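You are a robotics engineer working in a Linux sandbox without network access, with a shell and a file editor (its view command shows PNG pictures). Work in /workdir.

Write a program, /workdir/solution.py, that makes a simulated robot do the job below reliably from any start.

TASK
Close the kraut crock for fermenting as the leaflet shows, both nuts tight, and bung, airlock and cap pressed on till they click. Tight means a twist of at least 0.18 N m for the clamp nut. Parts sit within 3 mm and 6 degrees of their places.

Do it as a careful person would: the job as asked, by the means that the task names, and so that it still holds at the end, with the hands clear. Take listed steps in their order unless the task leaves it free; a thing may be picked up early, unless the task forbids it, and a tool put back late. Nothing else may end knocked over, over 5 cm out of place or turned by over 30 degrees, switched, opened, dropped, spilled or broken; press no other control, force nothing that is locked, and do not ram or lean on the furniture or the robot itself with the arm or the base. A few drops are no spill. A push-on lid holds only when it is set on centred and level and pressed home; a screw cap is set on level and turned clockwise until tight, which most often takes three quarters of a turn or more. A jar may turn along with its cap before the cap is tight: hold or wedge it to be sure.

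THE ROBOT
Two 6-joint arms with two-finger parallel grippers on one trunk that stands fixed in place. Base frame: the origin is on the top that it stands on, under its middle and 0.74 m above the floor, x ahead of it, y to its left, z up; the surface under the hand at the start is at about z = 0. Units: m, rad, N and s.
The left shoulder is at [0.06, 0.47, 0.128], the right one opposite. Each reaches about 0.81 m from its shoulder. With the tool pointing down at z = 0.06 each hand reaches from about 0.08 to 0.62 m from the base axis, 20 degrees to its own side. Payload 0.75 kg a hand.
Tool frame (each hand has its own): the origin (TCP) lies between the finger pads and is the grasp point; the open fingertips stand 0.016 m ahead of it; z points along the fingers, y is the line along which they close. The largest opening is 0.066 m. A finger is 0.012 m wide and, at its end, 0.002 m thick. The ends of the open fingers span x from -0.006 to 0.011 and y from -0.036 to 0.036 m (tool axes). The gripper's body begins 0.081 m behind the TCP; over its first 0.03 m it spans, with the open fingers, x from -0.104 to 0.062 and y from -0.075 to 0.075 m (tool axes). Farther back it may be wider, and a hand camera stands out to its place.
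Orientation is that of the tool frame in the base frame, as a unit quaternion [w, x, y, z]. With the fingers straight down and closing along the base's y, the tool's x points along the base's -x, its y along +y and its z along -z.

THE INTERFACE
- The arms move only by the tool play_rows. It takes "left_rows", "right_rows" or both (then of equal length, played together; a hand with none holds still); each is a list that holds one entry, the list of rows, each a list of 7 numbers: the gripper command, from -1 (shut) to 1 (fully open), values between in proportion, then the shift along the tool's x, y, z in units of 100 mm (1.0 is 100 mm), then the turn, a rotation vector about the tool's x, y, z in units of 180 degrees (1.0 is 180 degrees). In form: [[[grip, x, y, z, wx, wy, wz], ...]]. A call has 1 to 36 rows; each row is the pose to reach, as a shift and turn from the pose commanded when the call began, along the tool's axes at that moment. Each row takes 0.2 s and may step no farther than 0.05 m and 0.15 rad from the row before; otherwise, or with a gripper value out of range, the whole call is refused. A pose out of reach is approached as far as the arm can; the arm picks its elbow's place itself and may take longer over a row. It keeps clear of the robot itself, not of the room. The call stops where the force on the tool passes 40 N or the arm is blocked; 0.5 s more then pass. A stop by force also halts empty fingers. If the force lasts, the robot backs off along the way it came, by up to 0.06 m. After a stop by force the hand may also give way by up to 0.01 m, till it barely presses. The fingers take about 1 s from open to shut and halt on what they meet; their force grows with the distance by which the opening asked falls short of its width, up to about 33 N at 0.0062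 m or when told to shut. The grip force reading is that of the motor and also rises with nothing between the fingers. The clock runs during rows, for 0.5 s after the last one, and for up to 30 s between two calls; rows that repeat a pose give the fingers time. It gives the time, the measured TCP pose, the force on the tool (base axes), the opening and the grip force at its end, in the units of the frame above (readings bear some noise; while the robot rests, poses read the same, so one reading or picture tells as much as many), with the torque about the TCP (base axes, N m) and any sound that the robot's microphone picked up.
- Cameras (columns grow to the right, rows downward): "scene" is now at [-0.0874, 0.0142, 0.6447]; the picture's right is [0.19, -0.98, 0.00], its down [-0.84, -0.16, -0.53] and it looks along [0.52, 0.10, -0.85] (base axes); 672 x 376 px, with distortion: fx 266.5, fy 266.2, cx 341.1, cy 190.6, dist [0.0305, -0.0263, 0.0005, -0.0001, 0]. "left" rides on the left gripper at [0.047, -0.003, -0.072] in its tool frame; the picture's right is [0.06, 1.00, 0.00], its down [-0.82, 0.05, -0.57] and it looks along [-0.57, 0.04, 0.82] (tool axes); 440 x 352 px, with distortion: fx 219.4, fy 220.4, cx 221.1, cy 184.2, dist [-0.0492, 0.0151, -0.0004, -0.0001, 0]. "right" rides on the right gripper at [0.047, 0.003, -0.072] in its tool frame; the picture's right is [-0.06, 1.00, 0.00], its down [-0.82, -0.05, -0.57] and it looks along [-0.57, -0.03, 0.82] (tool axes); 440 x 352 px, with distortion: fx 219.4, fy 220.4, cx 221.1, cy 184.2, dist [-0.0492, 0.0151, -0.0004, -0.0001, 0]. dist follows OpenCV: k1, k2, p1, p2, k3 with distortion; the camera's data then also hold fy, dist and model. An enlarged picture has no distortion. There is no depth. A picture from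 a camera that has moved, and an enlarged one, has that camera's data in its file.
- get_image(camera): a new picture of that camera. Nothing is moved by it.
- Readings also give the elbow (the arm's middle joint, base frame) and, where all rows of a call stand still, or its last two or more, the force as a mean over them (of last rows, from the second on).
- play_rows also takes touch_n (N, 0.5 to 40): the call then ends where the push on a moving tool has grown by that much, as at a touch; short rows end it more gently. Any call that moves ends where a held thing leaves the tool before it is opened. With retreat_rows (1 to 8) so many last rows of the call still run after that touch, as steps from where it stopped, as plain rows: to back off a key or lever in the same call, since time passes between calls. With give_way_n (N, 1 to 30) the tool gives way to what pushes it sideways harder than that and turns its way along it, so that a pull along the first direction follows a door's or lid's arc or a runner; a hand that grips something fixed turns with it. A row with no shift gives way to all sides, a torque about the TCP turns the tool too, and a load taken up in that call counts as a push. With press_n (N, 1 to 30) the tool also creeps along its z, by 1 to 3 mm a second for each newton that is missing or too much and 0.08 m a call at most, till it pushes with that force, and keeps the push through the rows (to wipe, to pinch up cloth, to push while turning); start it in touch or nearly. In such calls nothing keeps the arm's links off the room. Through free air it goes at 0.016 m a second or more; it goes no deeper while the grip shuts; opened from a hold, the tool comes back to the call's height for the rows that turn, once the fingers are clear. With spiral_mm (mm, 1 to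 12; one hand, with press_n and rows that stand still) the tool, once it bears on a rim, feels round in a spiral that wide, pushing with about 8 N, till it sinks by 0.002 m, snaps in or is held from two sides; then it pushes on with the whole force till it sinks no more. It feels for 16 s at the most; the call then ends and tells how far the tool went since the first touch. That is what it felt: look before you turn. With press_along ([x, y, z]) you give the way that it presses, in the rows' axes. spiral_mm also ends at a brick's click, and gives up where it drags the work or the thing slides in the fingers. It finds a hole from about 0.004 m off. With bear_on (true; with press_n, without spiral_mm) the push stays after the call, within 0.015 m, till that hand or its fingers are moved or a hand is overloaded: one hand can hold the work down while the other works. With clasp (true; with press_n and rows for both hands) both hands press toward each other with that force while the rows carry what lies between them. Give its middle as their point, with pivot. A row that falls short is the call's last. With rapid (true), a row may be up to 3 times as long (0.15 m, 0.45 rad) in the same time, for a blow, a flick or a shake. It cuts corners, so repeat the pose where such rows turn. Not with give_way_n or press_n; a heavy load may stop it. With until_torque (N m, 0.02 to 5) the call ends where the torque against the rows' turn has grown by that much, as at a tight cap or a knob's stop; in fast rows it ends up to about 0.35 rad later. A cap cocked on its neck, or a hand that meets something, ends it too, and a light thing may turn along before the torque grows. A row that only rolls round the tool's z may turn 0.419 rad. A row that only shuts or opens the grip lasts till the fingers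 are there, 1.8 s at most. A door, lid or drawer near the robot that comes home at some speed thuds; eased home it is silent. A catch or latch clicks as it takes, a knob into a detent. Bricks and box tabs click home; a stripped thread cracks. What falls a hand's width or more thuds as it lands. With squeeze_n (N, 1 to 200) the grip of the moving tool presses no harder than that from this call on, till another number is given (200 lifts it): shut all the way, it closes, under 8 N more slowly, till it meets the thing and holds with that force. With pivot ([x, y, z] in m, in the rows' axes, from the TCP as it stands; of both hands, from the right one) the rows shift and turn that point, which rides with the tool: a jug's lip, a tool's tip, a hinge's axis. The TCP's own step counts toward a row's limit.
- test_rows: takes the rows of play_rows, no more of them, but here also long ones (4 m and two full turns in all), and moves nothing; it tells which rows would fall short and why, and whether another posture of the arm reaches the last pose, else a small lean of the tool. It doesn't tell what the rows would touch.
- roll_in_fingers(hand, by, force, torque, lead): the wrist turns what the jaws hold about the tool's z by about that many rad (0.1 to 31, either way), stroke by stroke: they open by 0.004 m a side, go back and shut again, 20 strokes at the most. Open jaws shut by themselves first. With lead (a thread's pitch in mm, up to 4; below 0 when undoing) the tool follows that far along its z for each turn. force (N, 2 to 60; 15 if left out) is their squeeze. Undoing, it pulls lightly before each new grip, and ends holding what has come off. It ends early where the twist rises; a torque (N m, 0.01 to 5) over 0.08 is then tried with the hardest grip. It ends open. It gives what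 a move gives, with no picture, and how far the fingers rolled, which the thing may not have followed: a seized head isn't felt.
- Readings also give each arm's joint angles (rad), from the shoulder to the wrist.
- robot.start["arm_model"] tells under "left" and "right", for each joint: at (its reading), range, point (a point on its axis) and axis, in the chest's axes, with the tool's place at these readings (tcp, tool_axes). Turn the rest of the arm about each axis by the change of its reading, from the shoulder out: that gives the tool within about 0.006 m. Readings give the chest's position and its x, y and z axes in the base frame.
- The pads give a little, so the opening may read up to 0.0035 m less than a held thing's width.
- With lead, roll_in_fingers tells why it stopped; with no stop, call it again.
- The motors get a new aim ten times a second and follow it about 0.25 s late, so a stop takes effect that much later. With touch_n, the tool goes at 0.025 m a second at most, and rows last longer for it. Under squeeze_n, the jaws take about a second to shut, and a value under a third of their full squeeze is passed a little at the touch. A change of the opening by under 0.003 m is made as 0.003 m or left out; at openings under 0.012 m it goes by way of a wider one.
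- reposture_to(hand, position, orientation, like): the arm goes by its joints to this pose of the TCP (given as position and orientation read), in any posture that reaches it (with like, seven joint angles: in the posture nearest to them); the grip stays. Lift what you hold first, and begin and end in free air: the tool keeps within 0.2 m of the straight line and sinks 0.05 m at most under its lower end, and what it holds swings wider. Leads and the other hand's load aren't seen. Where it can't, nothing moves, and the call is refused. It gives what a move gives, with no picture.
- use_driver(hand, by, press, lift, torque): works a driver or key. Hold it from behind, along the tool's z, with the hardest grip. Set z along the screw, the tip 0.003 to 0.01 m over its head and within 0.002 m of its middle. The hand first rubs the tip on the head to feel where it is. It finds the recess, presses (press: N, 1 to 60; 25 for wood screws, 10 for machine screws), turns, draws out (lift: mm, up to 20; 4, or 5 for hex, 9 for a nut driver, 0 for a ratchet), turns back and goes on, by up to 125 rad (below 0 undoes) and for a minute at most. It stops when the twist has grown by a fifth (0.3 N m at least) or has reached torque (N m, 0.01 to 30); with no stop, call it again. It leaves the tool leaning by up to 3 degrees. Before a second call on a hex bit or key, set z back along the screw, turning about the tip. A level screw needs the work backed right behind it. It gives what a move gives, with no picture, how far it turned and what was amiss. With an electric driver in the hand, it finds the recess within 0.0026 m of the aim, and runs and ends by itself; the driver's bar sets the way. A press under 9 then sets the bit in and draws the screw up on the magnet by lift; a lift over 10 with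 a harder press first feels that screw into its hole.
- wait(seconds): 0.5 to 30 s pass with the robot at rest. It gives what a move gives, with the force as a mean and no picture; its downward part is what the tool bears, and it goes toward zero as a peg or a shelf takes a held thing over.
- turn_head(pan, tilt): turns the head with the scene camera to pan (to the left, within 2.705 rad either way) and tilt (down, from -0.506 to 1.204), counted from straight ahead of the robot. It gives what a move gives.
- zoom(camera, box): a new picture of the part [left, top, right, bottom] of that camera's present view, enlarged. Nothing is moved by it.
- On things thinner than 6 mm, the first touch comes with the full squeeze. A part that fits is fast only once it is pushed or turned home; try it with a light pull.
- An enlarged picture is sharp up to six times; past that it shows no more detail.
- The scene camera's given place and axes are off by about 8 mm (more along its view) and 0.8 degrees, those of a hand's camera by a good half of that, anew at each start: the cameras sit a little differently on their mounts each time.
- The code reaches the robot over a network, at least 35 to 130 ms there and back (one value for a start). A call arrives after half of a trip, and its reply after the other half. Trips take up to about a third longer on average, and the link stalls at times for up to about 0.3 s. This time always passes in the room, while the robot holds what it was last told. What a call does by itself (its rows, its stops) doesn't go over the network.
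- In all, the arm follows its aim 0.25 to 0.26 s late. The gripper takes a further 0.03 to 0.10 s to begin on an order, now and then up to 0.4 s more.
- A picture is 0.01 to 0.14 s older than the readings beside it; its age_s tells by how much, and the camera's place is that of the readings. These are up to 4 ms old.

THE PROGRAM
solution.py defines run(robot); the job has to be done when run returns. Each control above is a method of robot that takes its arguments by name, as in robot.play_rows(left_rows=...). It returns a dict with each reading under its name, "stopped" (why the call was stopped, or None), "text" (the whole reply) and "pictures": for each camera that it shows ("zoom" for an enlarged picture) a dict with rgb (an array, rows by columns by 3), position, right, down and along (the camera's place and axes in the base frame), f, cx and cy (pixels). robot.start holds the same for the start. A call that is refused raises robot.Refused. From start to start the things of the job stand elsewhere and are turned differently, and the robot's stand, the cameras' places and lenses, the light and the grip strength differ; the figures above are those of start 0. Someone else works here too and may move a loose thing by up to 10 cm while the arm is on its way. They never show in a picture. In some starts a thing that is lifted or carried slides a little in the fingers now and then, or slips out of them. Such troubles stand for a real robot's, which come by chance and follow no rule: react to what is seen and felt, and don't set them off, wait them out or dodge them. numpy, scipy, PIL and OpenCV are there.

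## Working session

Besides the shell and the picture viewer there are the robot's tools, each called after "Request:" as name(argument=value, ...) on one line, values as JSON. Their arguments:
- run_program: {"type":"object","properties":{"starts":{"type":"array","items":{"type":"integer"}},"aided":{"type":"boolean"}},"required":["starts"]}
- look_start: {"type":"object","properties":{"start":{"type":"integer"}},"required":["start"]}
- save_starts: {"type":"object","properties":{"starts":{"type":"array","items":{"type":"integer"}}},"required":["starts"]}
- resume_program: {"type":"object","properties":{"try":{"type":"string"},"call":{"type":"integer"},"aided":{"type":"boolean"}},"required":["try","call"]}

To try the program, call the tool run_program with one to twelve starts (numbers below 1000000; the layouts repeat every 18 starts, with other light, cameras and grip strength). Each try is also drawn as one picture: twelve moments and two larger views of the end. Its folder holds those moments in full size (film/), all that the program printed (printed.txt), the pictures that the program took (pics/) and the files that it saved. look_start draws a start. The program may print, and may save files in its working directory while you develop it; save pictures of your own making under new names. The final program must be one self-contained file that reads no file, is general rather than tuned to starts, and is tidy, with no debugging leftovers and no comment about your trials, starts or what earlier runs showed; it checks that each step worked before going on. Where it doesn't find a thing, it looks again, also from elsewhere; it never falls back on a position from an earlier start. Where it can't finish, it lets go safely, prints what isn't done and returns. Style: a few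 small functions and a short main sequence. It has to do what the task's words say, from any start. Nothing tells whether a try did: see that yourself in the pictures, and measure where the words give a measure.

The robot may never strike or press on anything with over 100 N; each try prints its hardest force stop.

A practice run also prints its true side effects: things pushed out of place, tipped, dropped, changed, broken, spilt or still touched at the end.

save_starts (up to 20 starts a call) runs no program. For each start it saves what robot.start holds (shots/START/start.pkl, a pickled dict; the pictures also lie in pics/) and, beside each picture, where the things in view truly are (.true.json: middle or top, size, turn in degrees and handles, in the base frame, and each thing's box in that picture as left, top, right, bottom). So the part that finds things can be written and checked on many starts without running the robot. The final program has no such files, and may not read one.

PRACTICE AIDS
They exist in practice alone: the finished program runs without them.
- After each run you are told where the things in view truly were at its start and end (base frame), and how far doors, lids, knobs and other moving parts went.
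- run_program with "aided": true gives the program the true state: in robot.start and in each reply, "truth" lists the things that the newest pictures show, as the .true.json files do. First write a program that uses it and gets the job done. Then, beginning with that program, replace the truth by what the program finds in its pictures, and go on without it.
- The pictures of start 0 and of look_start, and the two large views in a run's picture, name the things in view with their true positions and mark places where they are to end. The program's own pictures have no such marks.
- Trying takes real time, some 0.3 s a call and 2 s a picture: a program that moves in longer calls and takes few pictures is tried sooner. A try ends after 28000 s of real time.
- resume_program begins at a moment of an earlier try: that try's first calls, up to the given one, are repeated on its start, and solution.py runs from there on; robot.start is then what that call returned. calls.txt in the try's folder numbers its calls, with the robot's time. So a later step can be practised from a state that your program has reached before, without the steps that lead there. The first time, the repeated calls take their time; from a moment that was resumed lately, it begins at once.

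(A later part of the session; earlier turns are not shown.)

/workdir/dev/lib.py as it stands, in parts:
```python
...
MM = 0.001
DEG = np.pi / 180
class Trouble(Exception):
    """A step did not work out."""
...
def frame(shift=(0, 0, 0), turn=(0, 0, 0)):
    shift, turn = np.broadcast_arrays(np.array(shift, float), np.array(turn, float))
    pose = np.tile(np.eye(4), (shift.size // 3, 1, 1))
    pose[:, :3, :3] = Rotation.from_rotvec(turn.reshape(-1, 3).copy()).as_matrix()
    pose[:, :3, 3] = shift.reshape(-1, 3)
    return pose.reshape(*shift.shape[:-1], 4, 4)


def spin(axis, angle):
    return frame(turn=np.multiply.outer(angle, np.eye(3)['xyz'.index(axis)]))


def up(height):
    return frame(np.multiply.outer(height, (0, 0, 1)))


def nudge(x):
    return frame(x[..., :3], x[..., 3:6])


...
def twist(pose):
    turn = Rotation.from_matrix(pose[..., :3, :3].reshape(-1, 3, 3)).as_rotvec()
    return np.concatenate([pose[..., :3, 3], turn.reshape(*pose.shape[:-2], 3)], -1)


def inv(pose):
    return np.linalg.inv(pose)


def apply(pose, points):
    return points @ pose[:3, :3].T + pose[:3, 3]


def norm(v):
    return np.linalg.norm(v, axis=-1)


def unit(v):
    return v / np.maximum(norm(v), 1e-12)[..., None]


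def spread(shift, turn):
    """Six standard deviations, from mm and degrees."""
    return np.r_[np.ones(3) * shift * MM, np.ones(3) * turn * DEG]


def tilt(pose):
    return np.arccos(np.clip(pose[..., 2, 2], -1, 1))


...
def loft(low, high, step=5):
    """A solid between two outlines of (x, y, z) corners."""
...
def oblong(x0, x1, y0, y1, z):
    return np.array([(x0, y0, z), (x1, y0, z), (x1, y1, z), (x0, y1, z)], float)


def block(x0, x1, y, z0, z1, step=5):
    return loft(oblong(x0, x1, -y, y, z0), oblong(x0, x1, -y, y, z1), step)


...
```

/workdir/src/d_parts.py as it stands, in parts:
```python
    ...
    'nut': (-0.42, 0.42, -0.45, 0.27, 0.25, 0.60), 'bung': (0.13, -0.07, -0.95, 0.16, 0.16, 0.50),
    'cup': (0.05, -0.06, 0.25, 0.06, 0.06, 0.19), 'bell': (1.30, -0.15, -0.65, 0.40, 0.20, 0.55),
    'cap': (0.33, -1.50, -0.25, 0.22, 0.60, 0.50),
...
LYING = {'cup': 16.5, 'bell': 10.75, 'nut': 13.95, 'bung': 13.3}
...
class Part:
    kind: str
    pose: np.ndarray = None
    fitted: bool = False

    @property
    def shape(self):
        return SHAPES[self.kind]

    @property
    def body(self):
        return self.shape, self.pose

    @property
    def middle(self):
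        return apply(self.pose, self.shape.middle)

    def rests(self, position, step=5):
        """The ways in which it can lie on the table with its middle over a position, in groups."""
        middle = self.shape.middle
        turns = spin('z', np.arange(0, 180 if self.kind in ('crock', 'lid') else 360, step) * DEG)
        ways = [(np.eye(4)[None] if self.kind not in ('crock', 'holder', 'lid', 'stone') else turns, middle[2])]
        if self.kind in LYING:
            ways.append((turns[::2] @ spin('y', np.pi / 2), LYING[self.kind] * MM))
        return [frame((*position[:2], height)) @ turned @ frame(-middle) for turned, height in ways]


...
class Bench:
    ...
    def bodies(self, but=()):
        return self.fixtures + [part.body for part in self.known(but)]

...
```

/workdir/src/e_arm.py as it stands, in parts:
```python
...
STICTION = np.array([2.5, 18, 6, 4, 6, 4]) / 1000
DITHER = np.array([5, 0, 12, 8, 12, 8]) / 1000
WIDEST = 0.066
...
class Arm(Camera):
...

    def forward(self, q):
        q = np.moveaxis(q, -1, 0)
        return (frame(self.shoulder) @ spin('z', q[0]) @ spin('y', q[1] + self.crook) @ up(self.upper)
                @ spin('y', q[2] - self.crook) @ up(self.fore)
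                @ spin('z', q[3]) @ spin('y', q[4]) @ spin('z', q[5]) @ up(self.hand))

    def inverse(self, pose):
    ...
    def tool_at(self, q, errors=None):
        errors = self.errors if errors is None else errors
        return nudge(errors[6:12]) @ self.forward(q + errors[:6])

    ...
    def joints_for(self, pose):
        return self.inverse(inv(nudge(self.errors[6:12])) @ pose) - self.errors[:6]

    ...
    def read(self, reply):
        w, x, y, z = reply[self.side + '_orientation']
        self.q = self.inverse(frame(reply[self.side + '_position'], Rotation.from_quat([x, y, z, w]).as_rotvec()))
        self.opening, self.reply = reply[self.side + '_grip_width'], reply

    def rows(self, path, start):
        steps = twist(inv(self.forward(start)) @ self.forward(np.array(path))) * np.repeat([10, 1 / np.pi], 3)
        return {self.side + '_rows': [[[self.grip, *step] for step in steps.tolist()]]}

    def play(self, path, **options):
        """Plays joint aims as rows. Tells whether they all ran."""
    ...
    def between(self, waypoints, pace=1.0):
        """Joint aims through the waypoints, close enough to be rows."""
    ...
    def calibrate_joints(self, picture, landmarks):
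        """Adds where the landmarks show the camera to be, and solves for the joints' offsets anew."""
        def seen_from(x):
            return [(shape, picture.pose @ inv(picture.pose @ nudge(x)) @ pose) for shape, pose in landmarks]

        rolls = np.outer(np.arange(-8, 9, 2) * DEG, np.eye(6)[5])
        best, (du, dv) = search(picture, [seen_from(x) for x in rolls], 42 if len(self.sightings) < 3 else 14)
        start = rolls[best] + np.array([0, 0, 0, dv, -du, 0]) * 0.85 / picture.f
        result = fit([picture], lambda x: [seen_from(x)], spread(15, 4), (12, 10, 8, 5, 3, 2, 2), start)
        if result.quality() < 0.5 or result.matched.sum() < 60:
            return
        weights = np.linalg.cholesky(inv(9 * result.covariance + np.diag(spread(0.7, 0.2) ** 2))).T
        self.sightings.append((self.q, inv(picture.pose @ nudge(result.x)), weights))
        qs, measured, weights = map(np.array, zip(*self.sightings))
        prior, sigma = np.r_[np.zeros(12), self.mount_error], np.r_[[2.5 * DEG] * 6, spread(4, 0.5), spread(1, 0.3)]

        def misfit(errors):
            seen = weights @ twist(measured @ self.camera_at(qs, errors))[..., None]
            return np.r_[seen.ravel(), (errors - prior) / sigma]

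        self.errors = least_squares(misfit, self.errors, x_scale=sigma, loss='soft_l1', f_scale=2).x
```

```bash
cd /workdir && python3 - <<'E'
s=open('src/d_parts.py').read()
s=s.replace("'cup': (0.05, -0.06, 0.25, 0.06, 0.06, 0.19)","'cup': (0.05, -0.075, 0.27, 0.05, 0.05, 0.25)")
open('src/d_parts.py','w').write(s)
s=open('src/e_arm.py').read()
s=s.replace("[2.5 * DEG] * 6, spread(4, 0.5), spread(1, 0.3)]","[2 * DEG] * 6, spread([10, 10, 2], [0.3, 0.3, 1]), spread(1, 0.3)]")
s=s.replace('''    @property
    def viewpoint(self):''','''    def pulling(self, q):
        """The aim that draws the joints from where they are to q, against their friction."""
        return q + STICTION * np.tanh((q - self.q) / 0.003)

    def line(self, goal, step=0.01, **options):
        """Takes the tool straight to a pose."""
        start = self.tool
        way = twist(inv(start) @ goal)
        count = int(max(norm(way[:3]) / step, norm(way[3:]) / 0.08)) + 1
        path = self.pulling(self.joints_for(start @ nudge(np.outer(np.arange(1, count + 1) / count, way))))
        return self.play([*path, path[-1]], **options)

    def shoulder_still(self, goal):
        """Joints that reach the goal's position with the shoulder, the stickiest joint, left where it is."""
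        q = self.joints_for(goal)
        slopes = twist(inv(goal) @ self.tool_at(q + np.eye(6) * 1e-4)).T * 1e4 / spread(0.2, 0.6)[:, None]
        lag = self.q[1] - q[1]
        return q + np.insert(np.linalg.lstsq(np.delete(slopes, 1, 1), -slopes[:, 1] * lag, None)[0], 1, lag)

    def settle(self, goal, within=0.5, point=(0, 0, 0)):
        """Brings a point of the tool within some mm of its goal, shaking the joints free of their friction."""
        for _ in range(3):
            if abs(self.joints_for(goal)[1] - self.q[1]) > 0.009:
                self.line(goal)
        bias = np.zeros(3)
        for attempt in range(5):
            error = apply(goal, np.array(point)) - apply(self.tool, np.array(point))
            if norm(error) < within * MM and norm(twist(inv(goal) @ self.tool)[3:]) < 0.03:
                return
            bias += error * (0.6 if attempt else 0)
            q = self.shoulder_still(goal)
            q = self.shoulder_still(frame(bias + apply(goal, np.array(point)) - apply(self.tool_at(q), np.array(point))) @ goal)
            self.play([q + DITHER * (-0.82) ** k for k in range(13)] + [q, q])

    def open(self, width):
        self.grip = float(np.clip(2 * width / WIDEST - 1, -1, 1))
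        self.play([self.aim])

    def close(self, force):
        self.grip = -1.0
        self.play([self.aim], squeeze_n=force)

    @property
    def viewpoint(self):''')
open('src/e_arm.py','w').write(s)
E
cat > src/f_plan.py <<'E'
# ---------------------------------------------------------------- planning

@dataclass
class Handle:
    """Where a part is gripped (mm, its own frame), how wide it is there, and how far the fingers open."""
    point: tuple
    width: float
    opening: float
    force: float = 30


HANDLES = {
    'grid': Handle((0, 0, 26), 14, 28), 'stone': Handle((0, 28, 25.5), 14.4, 26),
    'seal': Handle((0, 62.4, 11), 8.6, 22), 'lid': Handle((0, 0, 22.5), 43.6, 60),
    'nut': Handle((0, 0, 11), 27.9, 42), 'bung': Handle((0, 0, 22.5), 30, 44),
    'cup': Handle((0, 0, 48), 33, 48), 'bell': Handle((0, 0, 30), 21.5, 34), 'cap': Handle((0, 0, 11), 39.7, 54),
}
PAD = np.array([0.001, 0, 0.008])
ROUND = spin('z', np.arange(0, 360, 10) * DEG)
HOVER = 0.045
STEEPEST = 51 * DEG


def grasps(kind):
    """Tool poses in the part's frame."""
    turns = {'stone': ROUND, 'lid': ROUND, 'seal': ROUND[::18]}.get(kind, ROUND[:1])
    leans = np.arange(-140, 141, 5 if kind == 'cup' else 10) if kind in LYING else np.arange(-50, 51, 10)
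    tools = turns[:, None] @ spin('y', np.pi - leans * DEG) @ frame(-PAD)
    return frame(np.array(HANDLES[kind].point) * MM) @ tools.reshape(-1, 4, 4)


def twins(kind, pose):
    """The poses in which the part looks the same."""
    return pose @ {'stone': ROUND[:1], 'lid': ROUND[::18]}.get(kind, ROUND)


def cloud(*skins):
    return np.vstack([skin.reshape(-1, 3) for skin in skins]) * MM


TIP_CLOUD = cloud(loft(oblong(-12, 16, 1, 18, -22), oblong(-2, 8.5, 0, 2, 16), 6))
KNUCKLE_CLOUD = cloud(loft(oblong(-24, 30, 2, 27, -68), oblong(-18, 23, 2, 25, -36), 14))
BODY_CLOUD = cloud(block(-30, 30, 75, -110, -70, 16), block(36, 62, 16, -110, -63, 12),
                   block(-115, -30, 28, -135, -82, 16), block(-40, 40, 40, -240, -110, 22))


class Terrain:
    """Height maps of the things on the table, swollen by a few margins."""
    CORNER, STEP, MARGINS = np.array([-0.3, -0.9]), 0.002, (0.002, 0.008, 0.018)

    def __init__(self, bodies):
        quads = np.vstack([apply(pose, shape.quads[shape.normals @ pose[2, :3] > 0.01]) for shape, pose in bodies])
        heights, tops = np.zeros((620, 900), np.float32), quads[..., 2].max(1)
        outlines = self.cells(quads)[..., ::-1].astype(np.int32)
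        for i in np.argsort(tops):
            cv2.fillConvexPoly(heights, np.ascontiguousarray(outlines[i]), tops[i])
        heights[:, :self.cells(np.array([0, SIDE_WALL]))[1]] = 1
        self.maps = [cv2.dilate(heights + (heights > 0) * np.float32(margin),
                                cv2.getStructuringElement(cv2.MORPH_ELLIPSE, (2 * round(margin / self.STEP) + 1,) * 2))
                     for margin in self.MARGINS]

    def cells(self, points):
        return np.rint((points[..., :2] - self.CORNER) / self.STEP).astype(int).clip(0, (619, 899))

    def crowding(self, poses, points, costs, sag=0.0):
        """For each pose, the cost of the tightest margin that one of the points breaks."""
        moved = points @ poses[:, :3, :3].transpose(0, 2, 1) + poses[:, None, :3, 3]
        i, j = self.cells(moved).transpose(2, 0, 1)
        return np.max([(moved[..., 2] - sag < heights[i, j]).any(1) * cost for heights, cost in zip(self.maps, costs)], 0)

    def cost(self, arm, q, opening, load=None):
        """How closely postures come to things; 100 or more is a collision."""
        tools = arm.tool_at(q)
        tips, knuckles = (np.vstack([(points + (0, opening / 2, 0)) * (1, side, 1) for side in (1, -1)])
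                          for points in (TIP_CLOUD, KNUCKLE_CLOUD))
        cost = self.crowding(tools, tips, (100, 0.3, 0.05))
        cost += self.crowding(tools, np.vstack([knuckles, BODY_CLOUD]), (1000, 100, 0.4), 0.008)
        cost += self.crowding(arm.forearm(q), cloud(block(-30, 30, 30, 60, 300, 30)), (1000, 100, 0.4), 0.01)
        return cost if load is None else cost + self.crowding(tools, load, (100, 1, 0.2), 0.005)


SIDE_WALL = -0.575


def reach_costs(arm, tools, terrain, opening, hover):
    """The cost of working at each tool pose, coming from hover above it; infinite where it can't be done."""
    cost, lean = np.full(tools.shape[:-2], np.inf), np.pi - tilt(tools)
    usable = (lean < STEEPEST) & (abs(tools[..., 2, 1]) < 0.08)
    if usable.any():
        q, above = (arm.joints_for(up(height) @ tools[usable]) for height in (0.002, hover))
        slack = np.minimum(arm.slack(q), arm.slack(above))
        costs = np.where(slack > 0, 3 * lean[usable] ** 2 + 3 * np.maximum(0.15 - slack, 0) + 0.03 * abs(q[:, 5]), np.inf)
        costs[slack > 0] += terrain.cost(arm, q[slack > 0], opening) if (slack > 0).any() else 0
        cost[usable] = np.where(costs < 100, costs, np.inf)
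    return cost


@dataclass
class Target:
    """The poses that a part may be let go at, and from how high above it comes down."""
    poses: np.ndarray
    hover: float = HOVER
    fuss: float = 1.0


@dataclass
class Move:
    cost: float
    arm: Arm
    grasp: np.ndarray
    target: Target


class Planner:
    """Chooses the arm and grasp that take a part to its target, by way of the table if need be."""

    def __init__(self, bench, part):
        self.arms, self.part, self.terrain = bench.arms, part, Terrain(bench.bodies([part]))
        self.grasps, self.opening = grasps(part.kind), HANDLES[part.kind].opening * MM

    def costs(self, target):
        """Indexed by arm, pose and grasp."""
        tools = target.poses[:, None] @ self.grasps
        return target.fuss * np.array([reach_costs(arm, tools, self.terrain, self.opening, target.hover) for arm in self.arms])

    def free_spots(self):
        """Targets on the table with room round them, those nearest to both arms first."""
        spots = np.array([(x, y) for x in np.arange(0.17, 0.47, 0.03) for y in np.arange(-0.3, 0.31, 0.03)])
        for spot in spots[np.argsort(norm((spots - (0.28, 0)) * (1, 1.3)))]:
            poses = np.vstack(self.part.rests(spot, 15 if self.part.kind in LYING else 45))
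            if self.part.kind == 'cup' or tilt(self.part.pose) > 2:
                poses = poses[abs(tilt(poses) - np.pi / 2) < 0.1]
            else:
                poses = poses[tilt(poses) < 0.1]
            flat = apply(np.eye(4), self.part.shape.cloud)
            for pose in poses[self.terrain.crowding(up(0.001) @ poses, flat, (1, 1, 1)) == 0]:
                yield Target(twins(self.part.kind, pose))

    def first_move(self, target):
        here = twins(self.part.kind, self.part.pose)
        picking, ending = self.costs(Target(here)), self.costs(target).min(1)

        def move(placing, target, later=0.0):
            total = picking + placing[:, None]
            arm, twin, grasp = np.unravel_index(total.argmin(), total.shape)
            return Move(total.min() + later, self.arms[arm], inv(self.part.pose) @ here[twin] @ self.grasps[grasp], target)

        if not np.isfinite(picking).any() or not np.isfinite(ending).any():
            raise Trouble(f'no way to grip the {self.part.kind} where it is or where it goes')
        best, least = move(ending, target), picking.min() + ending.min() + 1.5
        for count, spot in enumerate(self.free_spots()):
            if best.cost < least + 0.3 + count * 0.02:
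                break
            resting = self.costs(spot).min(1)
            best = min(best, move(resting, spot, min((resting + ending).min(), 30) + 1.5), key=lambda m: m.cost)
        if not np.isfinite(best.cost):
            raise Trouble(f'no way to move the {self.part.kind}')
        return best


def raised(arm, q, height, shift):
    """A posture above q, drawn in toward the shoulder as far as that takes."""
    tool = arm.tool_at(q)
    tool = frame((*shift, max(0, height - tool[2, 3]))) @ tool
    wrist = apply(tool, np.array([0, 0, -arm.hand])) - arm.shoulder
    excess = max(0, norm(wrist[:2]) - np.sqrt(max(0.59 ** 2 - wrist[2] ** 2, 0.01)))
    return arm.joints_for(frame(-excess * unit(wrist * (1, 1, 0))) @ tool).clip(arm.low, arm.high)


def travel(bench, arm, goal):
    """Takes the arm to a posture by the clearest of many ways over the things."""
    held = arm.load
    terrain = Terrain(bench.bodies([held]))
    load = apply(held.in_hand, held.shape.cloud[::len(held.shape.cloud) // 250 + 1]) if held else None
    random, ways = np.random.default_rng(0), [[arm.q, goal]]
    for height, scatter in itertools.product(np.arange(0.1, 0.37, 0.03), (0, 0.03, 0.06)):
        ways.append([arm.q, *[raised(arm, q, height, random.normal(size=2) * scatter) for q in (arm.q, goal)], goal])

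    def cost(way):
        path = np.array(arm.between(way, 0.4))
        return terrain.cost(arm, path, arm.opening, load).sum() + len(path) * 0.01

    for way in sorted(ways, key=cost)[:6]:
        if cost(way) < 100 and arm.can_follow(way):
            path = arm.between(way, 0.7 if held else 1.0)
            last = goal + STICTION * np.tanh((goal - way[-2]) / 0.003)
            if not arm.play(path + [last, last]):
                raise Trouble('the arm was stopped on its way: ' + str(arm.reply['stopped']))
            return
    raise Trouble('no clear way for the arm')


E
python3 - <<'E'
s=open('/workdir/src/e_arm.py').read()
s=s.replace('''    def forward(self, q):
        q = np.moveaxis(q, -1, 0)
        return (frame(self.shoulder) @ spin('z', q[0]) @ spin('y', q[1] + self.crook) @ up(self.upper)
                @ spin('y', q[2] - self.crook) @ up(self.fore)
                @ spin('z', q[3]) @ spin('y', q[4]) @ spin('z', q[5]) @ up(self.hand))
''','''    def forearm(self, q):
        return (frame(self.shoulder) @ spin('z', q[..., 0]) @ spin('y', q[..., 1] + self.crook) @ up(self.upper)
                @ spin('y', q[..., 2] - self.crook))

    def forward(self, q):
        return (self.forearm(q) @ up(self.fore) @ spin('z', q[..., 3]) @ spin('y', q[..., 4]) @ spin('z', q[..., 5])
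                @ up(self.hand))
''')
s=s.replace('''    def pulling(self, q):''','''    def can_follow(self, waypoints):
        """Asks the robot whether this way keeps clear of its own body."""
        path = self.between(waypoints)
        path = path[::-1][::len(path) // 30 + 1][::-1]
        return 'fall short' not in self.robot.test_rows(**self.rows(path, self.aim))['text']

    def pulling(self, q):''')
open('/workdir/src/e_arm.py','w').write(s)
s=open('/workdir/src/d_parts.py').read()
s=s.replace("    fitted: bool = False\n","    in_hand: np.ndarray = None\n    fitted: bool = False\n")
open('/workdir/src/d_parts.py','w').write(s)
E
python3 - <<'E'
import pickle
o=pickle.load(open('/workdir/runs/011_start0/scan.pkl','rb'))
import subprocess; print(subprocess.run("grep -h test_rows -A1 /workdir/runs/0*/calls.txt | cut -c1-200 | head -3; grep -rh 'reach' /workdir/runs/00[89]*/printed.txt | cut -c1-150 | sort | uniq -c | sort -rn | head -4",shell=True,capture_output=True,text=True).stdout)
E
```

```text
18 8.8 s test_rows
19 8.9 s test_rows
20 9.0 s test_rows
```

```bash
cd /workdir && ls && wc -l src/*.py dev/*.py && cat src/a_geometry.py src/b_shapes.py
```

```text
build.py
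dev
mont.py
pics
plot.py
runs
shots
solution.py
src
start0
tmp
    78 src/a_geometry.py
   114 src/b_shapes.py
   192 src/c_vision.py
   170 src/d_parts.py
   193 src/e_arm.py
   192 src/f_plan.py
    36 src/z_main.py
    18 dev/arm0.py
    27 dev/base0.py
    58 dev/geo.py
    22 dev/kin0.py
   732 dev/lib.py
    38 dev/shapes_p.py
    20 dev/util.py
   101 dev/v0.py
    25 dev/x_collect.py
    16 dev/x_find.py
  2032 total
"""Closes a kraut crock: grid, stones, seal, lid, nuts, bung, airlock cup, bell and cap.

Parts are found by colour and measured by fitting their outlines to the pictures. Each arm is
calibrated against them, and each part is lined up with its seat by sight before it goes down.
Poses are 4 x 4 matrices in the base frame; shapes are given in mm.
"""
import itertools
from dataclasses import dataclass, field

import cv2
import numpy as np
from scipy.optimize import least_squares
from scipy.spatial.transform import Rotation

MM = 0.001
DEG = np.pi / 180


class Trouble(Exception):
    """A step did not work out."""


# ---------------------------------------------------------------- poses

def frame(shift=(0, 0, 0), turn=(0, 0, 0)):
    shift, turn = np.broadcast_arrays(np.array(shift, float), np.array(turn, float))
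    pose = np.tile(np.eye(4), (shift.size // 3, 1, 1))
    pose[:, :3, :3] = Rotation.from_rotvec(turn.reshape(-1, 3).copy()).as_matrix()
    pose[:, :3, 3] = shift.reshape(-1, 3)
    return pose.reshape(*shift.shape[:-1], 4, 4)


def spin(axis, angle):
    return frame(turn=np.multiply.outer(angle, np.eye(3)['xyz'.index(axis)]))


def up(height):
    return frame(np.multiply.outer(height, (0, 0, 1)))


def nudge(x):
    return frame(x[..., :3], x[..., 3:6])


def nudge_about(point, x):
    return frame(point) @ nudge(x) @ frame(-point)


def twist(pose):
    turn = Rotation.from_matrix(pose[..., :3, :3].reshape(-1, 3, 3)).as_rotvec()
    return np.concatenate([pose[..., :3, 3], turn.reshape(*pose.shape[:-2], 3)], -1)


def inv(pose):
    return np.linalg.inv(pose)


def apply(pose, points):
    return points @ pose[:3, :3].T + pose[:3, 3]


def norm(v):
    return np.linalg.norm(v, axis=-1)


def unit(v):
    return v / np.maximum(norm(v), 1e-12)[..., None]


def spread(shift, turn):
    """Six standard deviations, from mm and degrees."""
    return np.r_[np.ones(3) * shift * MM, np.ones(3) * turn * DEG]


def tilt(pose):
    return np.arccos(np.clip(pose[..., 2, 2], -1, 1))


# ---------------------------------------------------------------- shapes

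def divide(points, step, scale=1):
    points = np.array(points, float)
    runs = [np.linspace(a, b, max(1, int(norm((b - a) * scale) / step + 0.99)), endpoint=False)
            for a, b in zip(points, points[1:])]
    return np.vstack(runs + [points[-1:]])


def lathe(profile, at=(0, 0)):
    r, z = divide(profile, 6 if np.max(profile) > 60 else 4).T
    a = np.linspace(0, 2 * np.pi, 24 if r.max() < 5 else 56 if r.max() < 30 else 96, endpoint=False)
    return np.dstack([at[0] + np.outer(r, np.cos(a)), at[1] + np.outer(r, np.sin(a)), np.outer(z, a * 0 + 1)])


def loft(low, high, step=5):
    """A solid between two outlines of (x, y, z) corners."""
    corners = np.hstack([low, high])
    ring = divide([*corners, corners[0]], step * 1.4)[:-1]
    low, high = ring[:, :3], ring[:, 3:]
    levels = [low * 0 + low.mean(0), low, high, high * 0 + high.mean(0)]
    runs = [np.linspace(a, b, int(norm(b - a).mean() / step) + 1, endpoint=False) for a, b in zip(levels, levels[1:])]
    return np.vstack(runs + [levels[-1:]])


def prism(outline, z0, z1, step=5):
    return loft(*[[(x, y, z) for x, y in outline] for z in (z0, z1)], step)


def oblong(x0, x1, y0, y1, z):
    return np.array([(x0, y0, z), (x1, y0, z), (x1, y1, z), (x0, y1, z)], float)


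def block(x0, x1, y, z0, z1, step=5):
    return loft(oblong(x0, x1, -y, y, z0), oblong(x0, x1, -y, y, z1), step)


def arc(radius, chord):
    a = np.linspace(np.arcsin(chord / radius), np.pi - np.arcsin(chord / radius), 40)
    return radius * np.c_[np.cos(a), np.sin(a)]


def bore(radius, z, x):
    return lathe([(radius + 0.4, z + 0.01), (radius, z), (radius, z - 4)], (x, 0))


class Shape:
    """A mesh of quads, with the edges that may show as outline or crease."""

    def __init__(self, *skins, creases=True):
        faces, edges = [], []
        for skin in skins:
            v = skin * MM
            w = np.roll(v, -1, 1)
            quads = np.stack([v[:-1], w[:-1], w[1:], v[1:]], 2)
            n = unit(np.cross(quads[:, :, 2] - quads[:, :, 0], quads[:, :, 3] - quads[:, :, 1]))
            faces.append(np.concatenate([quads, n[:, :, None]], 2).reshape(-1, 5, 3))
            edges.append(np.stack([v[1:-1], w[1:-1], n[:-1], n[1:]], 2).reshape(-1, 4, 3))
            edges.append(np.stack([v[:-1], v[1:], np.roll(n, 1, 1), n], 2).reshape(-1, 4, 3))
        faces, edges = np.vstack(faces), np.vstack(edges)
        edges = edges[(edges[:, 2] * edges[:, 3]).sum(1) < 0.99999]
        self.quads, self.normals = faces[:, :4], faces[:, 4]
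        self.points, self.along, self.sides = edges[:, :2].mean(1), edges[:, 1] - edges[:, 0], edges[:, 2:]
        self.sharp = ((edges[:, 2] * edges[:, 3]).sum(1) < 0.3) & creases
        corners = faces[:, 0]
        self.cloud = corners[np.unique(np.round(corners / 0.005), axis=0, return_index=True)[1]]
        self.middle = (corners.min(0) + corners.max(0)) / 2
        self.radius = norm(corners - self.middle).max()
        self.area = np.cross(faces[:, 2] - faces[:, 0], faces[:, 3] - faces[:, 1])[:, 2].clip(0).sum() / 2


STUD = 80
SHAPES = {
    'crock': Shape(
        lathe([(53, 0), (58.3, 4.8), (60.6, 16), (60.6, 103), (66.6, 108), (67.6, 111), (67.6, 112.5), (66.1, 116.1),
               (62.5, 117.6), (55.6, 117.6), (55.6, 121.4), (53.4, 121.4), (53.4, 74.6), (0, 74.6)]),
        block(60, 93.1, 14, 102.8, 113.5), block(-93.1, -60, 14, 102.8, 113.5),
        *[lathe([(2.8, 113.5), (2.8, 148.1), (2.2, 148.7), (0, 148.7)], (x, 0)) for x in (STUD, -STUD)]),
    'holder': Shape(block(-60, 60, 25, 0, 23.3), bore(10.6, 23.3, -30), bore(5.6, 23.3, 30)),
    'leaflet': Shape(loft(*[[(x, -98, 5), (x, 64, 5), (x, 64, 284)] for x in (-210, 210)], 10)),
    'grid': Shape(lathe([(0, 0), (51, 0), (51, 3.8), (7, 3.8), (7, 36), (6.4, 37.4), (5, 38), (0, 38)])),
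    'stone': Shape(prism(arc(49.7, 9.3), 0, 14.2),
                   lathe([(7.2, 14.2), (7.2, 28.4), (6.6, 29.8), (5.2, 30.4), (0, 30.4)], (0, 28))),
    'seal': Shape(lathe([(58.1, 4), (58.1, 0), (66.7, 0), (66.7, 7.1), (58.1, 7.1), (58.1, 4)])),
    'lid': Shape(prism([(94, 17), *arc(69, 17), (-94, 17), (-94, -17), *-arc(69, 17), (94, -17)], 0, 11.4),
                 lathe([(21.8, 11.4), (21.8, 25), (10, 25), (10, 11.4)]), bore(3.7, 11.4, STUD), bore(3.7, 11.4, -STUD)),
    'nut': Shape(lathe([(3.2, 5), (3.2, 0), (13.95, 0), (13.95, 14.6), (3.2, 14.6), (3.2, 10)])),
    'bung': Shape(lathe([(0, 0), (8.6, 0), (9.5, 12.2), (15, 12.2), (15, 22.4), (14.2, 23.2), (4.7, 23.2), (4.7, 18)])),
    'cup': Shape(lathe([(0, 0), (4, 0), (4.95, 2), (4.95, 19.2), (15.5, 19.2), (16.5, 20.2), (16.5, 59), (13.8, 59),
                        (13.8, 22)]), lathe([(16.4, 36.95), (16.55, 36.95), (16.55, 38.45), (16.4, 38.45)])),
    'bell': Shape(lathe([(0, 0), (10.75, 0), (10.75, 28.2), (9.75, 29.2), (0, 29.2)])),
    'cap': Shape(lathe([(0, 0), (19.85, 0), (19.85, 10.3), (18.85, 11.3), (0, 11.3)])),
}


ARM_BASE = Shape(lathe([(0, 0), (125, 0), (125, 14), (75, 14), (75, 100), (50, 160), (0, 160)]))
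POST = Shape(lathe([(0, 0), (45, 0), (45, 10), (0, 10)]), loft(oblong(-25, 25, -25, 25, 0), oblong(-90, -45, -22, 22, 480), 9))


def finger(back):
    """The finger on the +y side, from its tip to `back` along the tool's z."""
    tip = np.array([(-1.75, 0, 16), (8.16, 0, 16), (8.16, 1.6, 16), (-1.75, 1.6, 16)])
    knuckle = np.array([(-11, 1.6, -20), (14, 1.6, -20), (15.5, 17, -20), (-6, 12, -20)])
    skin = loft(tip + (knuckle - tip) * (16 - back) / 36, tip, 2 if back > -30 else 8)
    return [Shape(s, creases=False) for s in (skin, skin[:, ::-1] * (1, -1, 1))]


FINGER_TIPS, FINGERS = finger(-20), finger(-60)


def fingers(shapes, tool, opening):
    return [(shape, tool @ frame((0, side * opening / 2, 0))) for shape, side in zip(shapes, (1, -1))]
```

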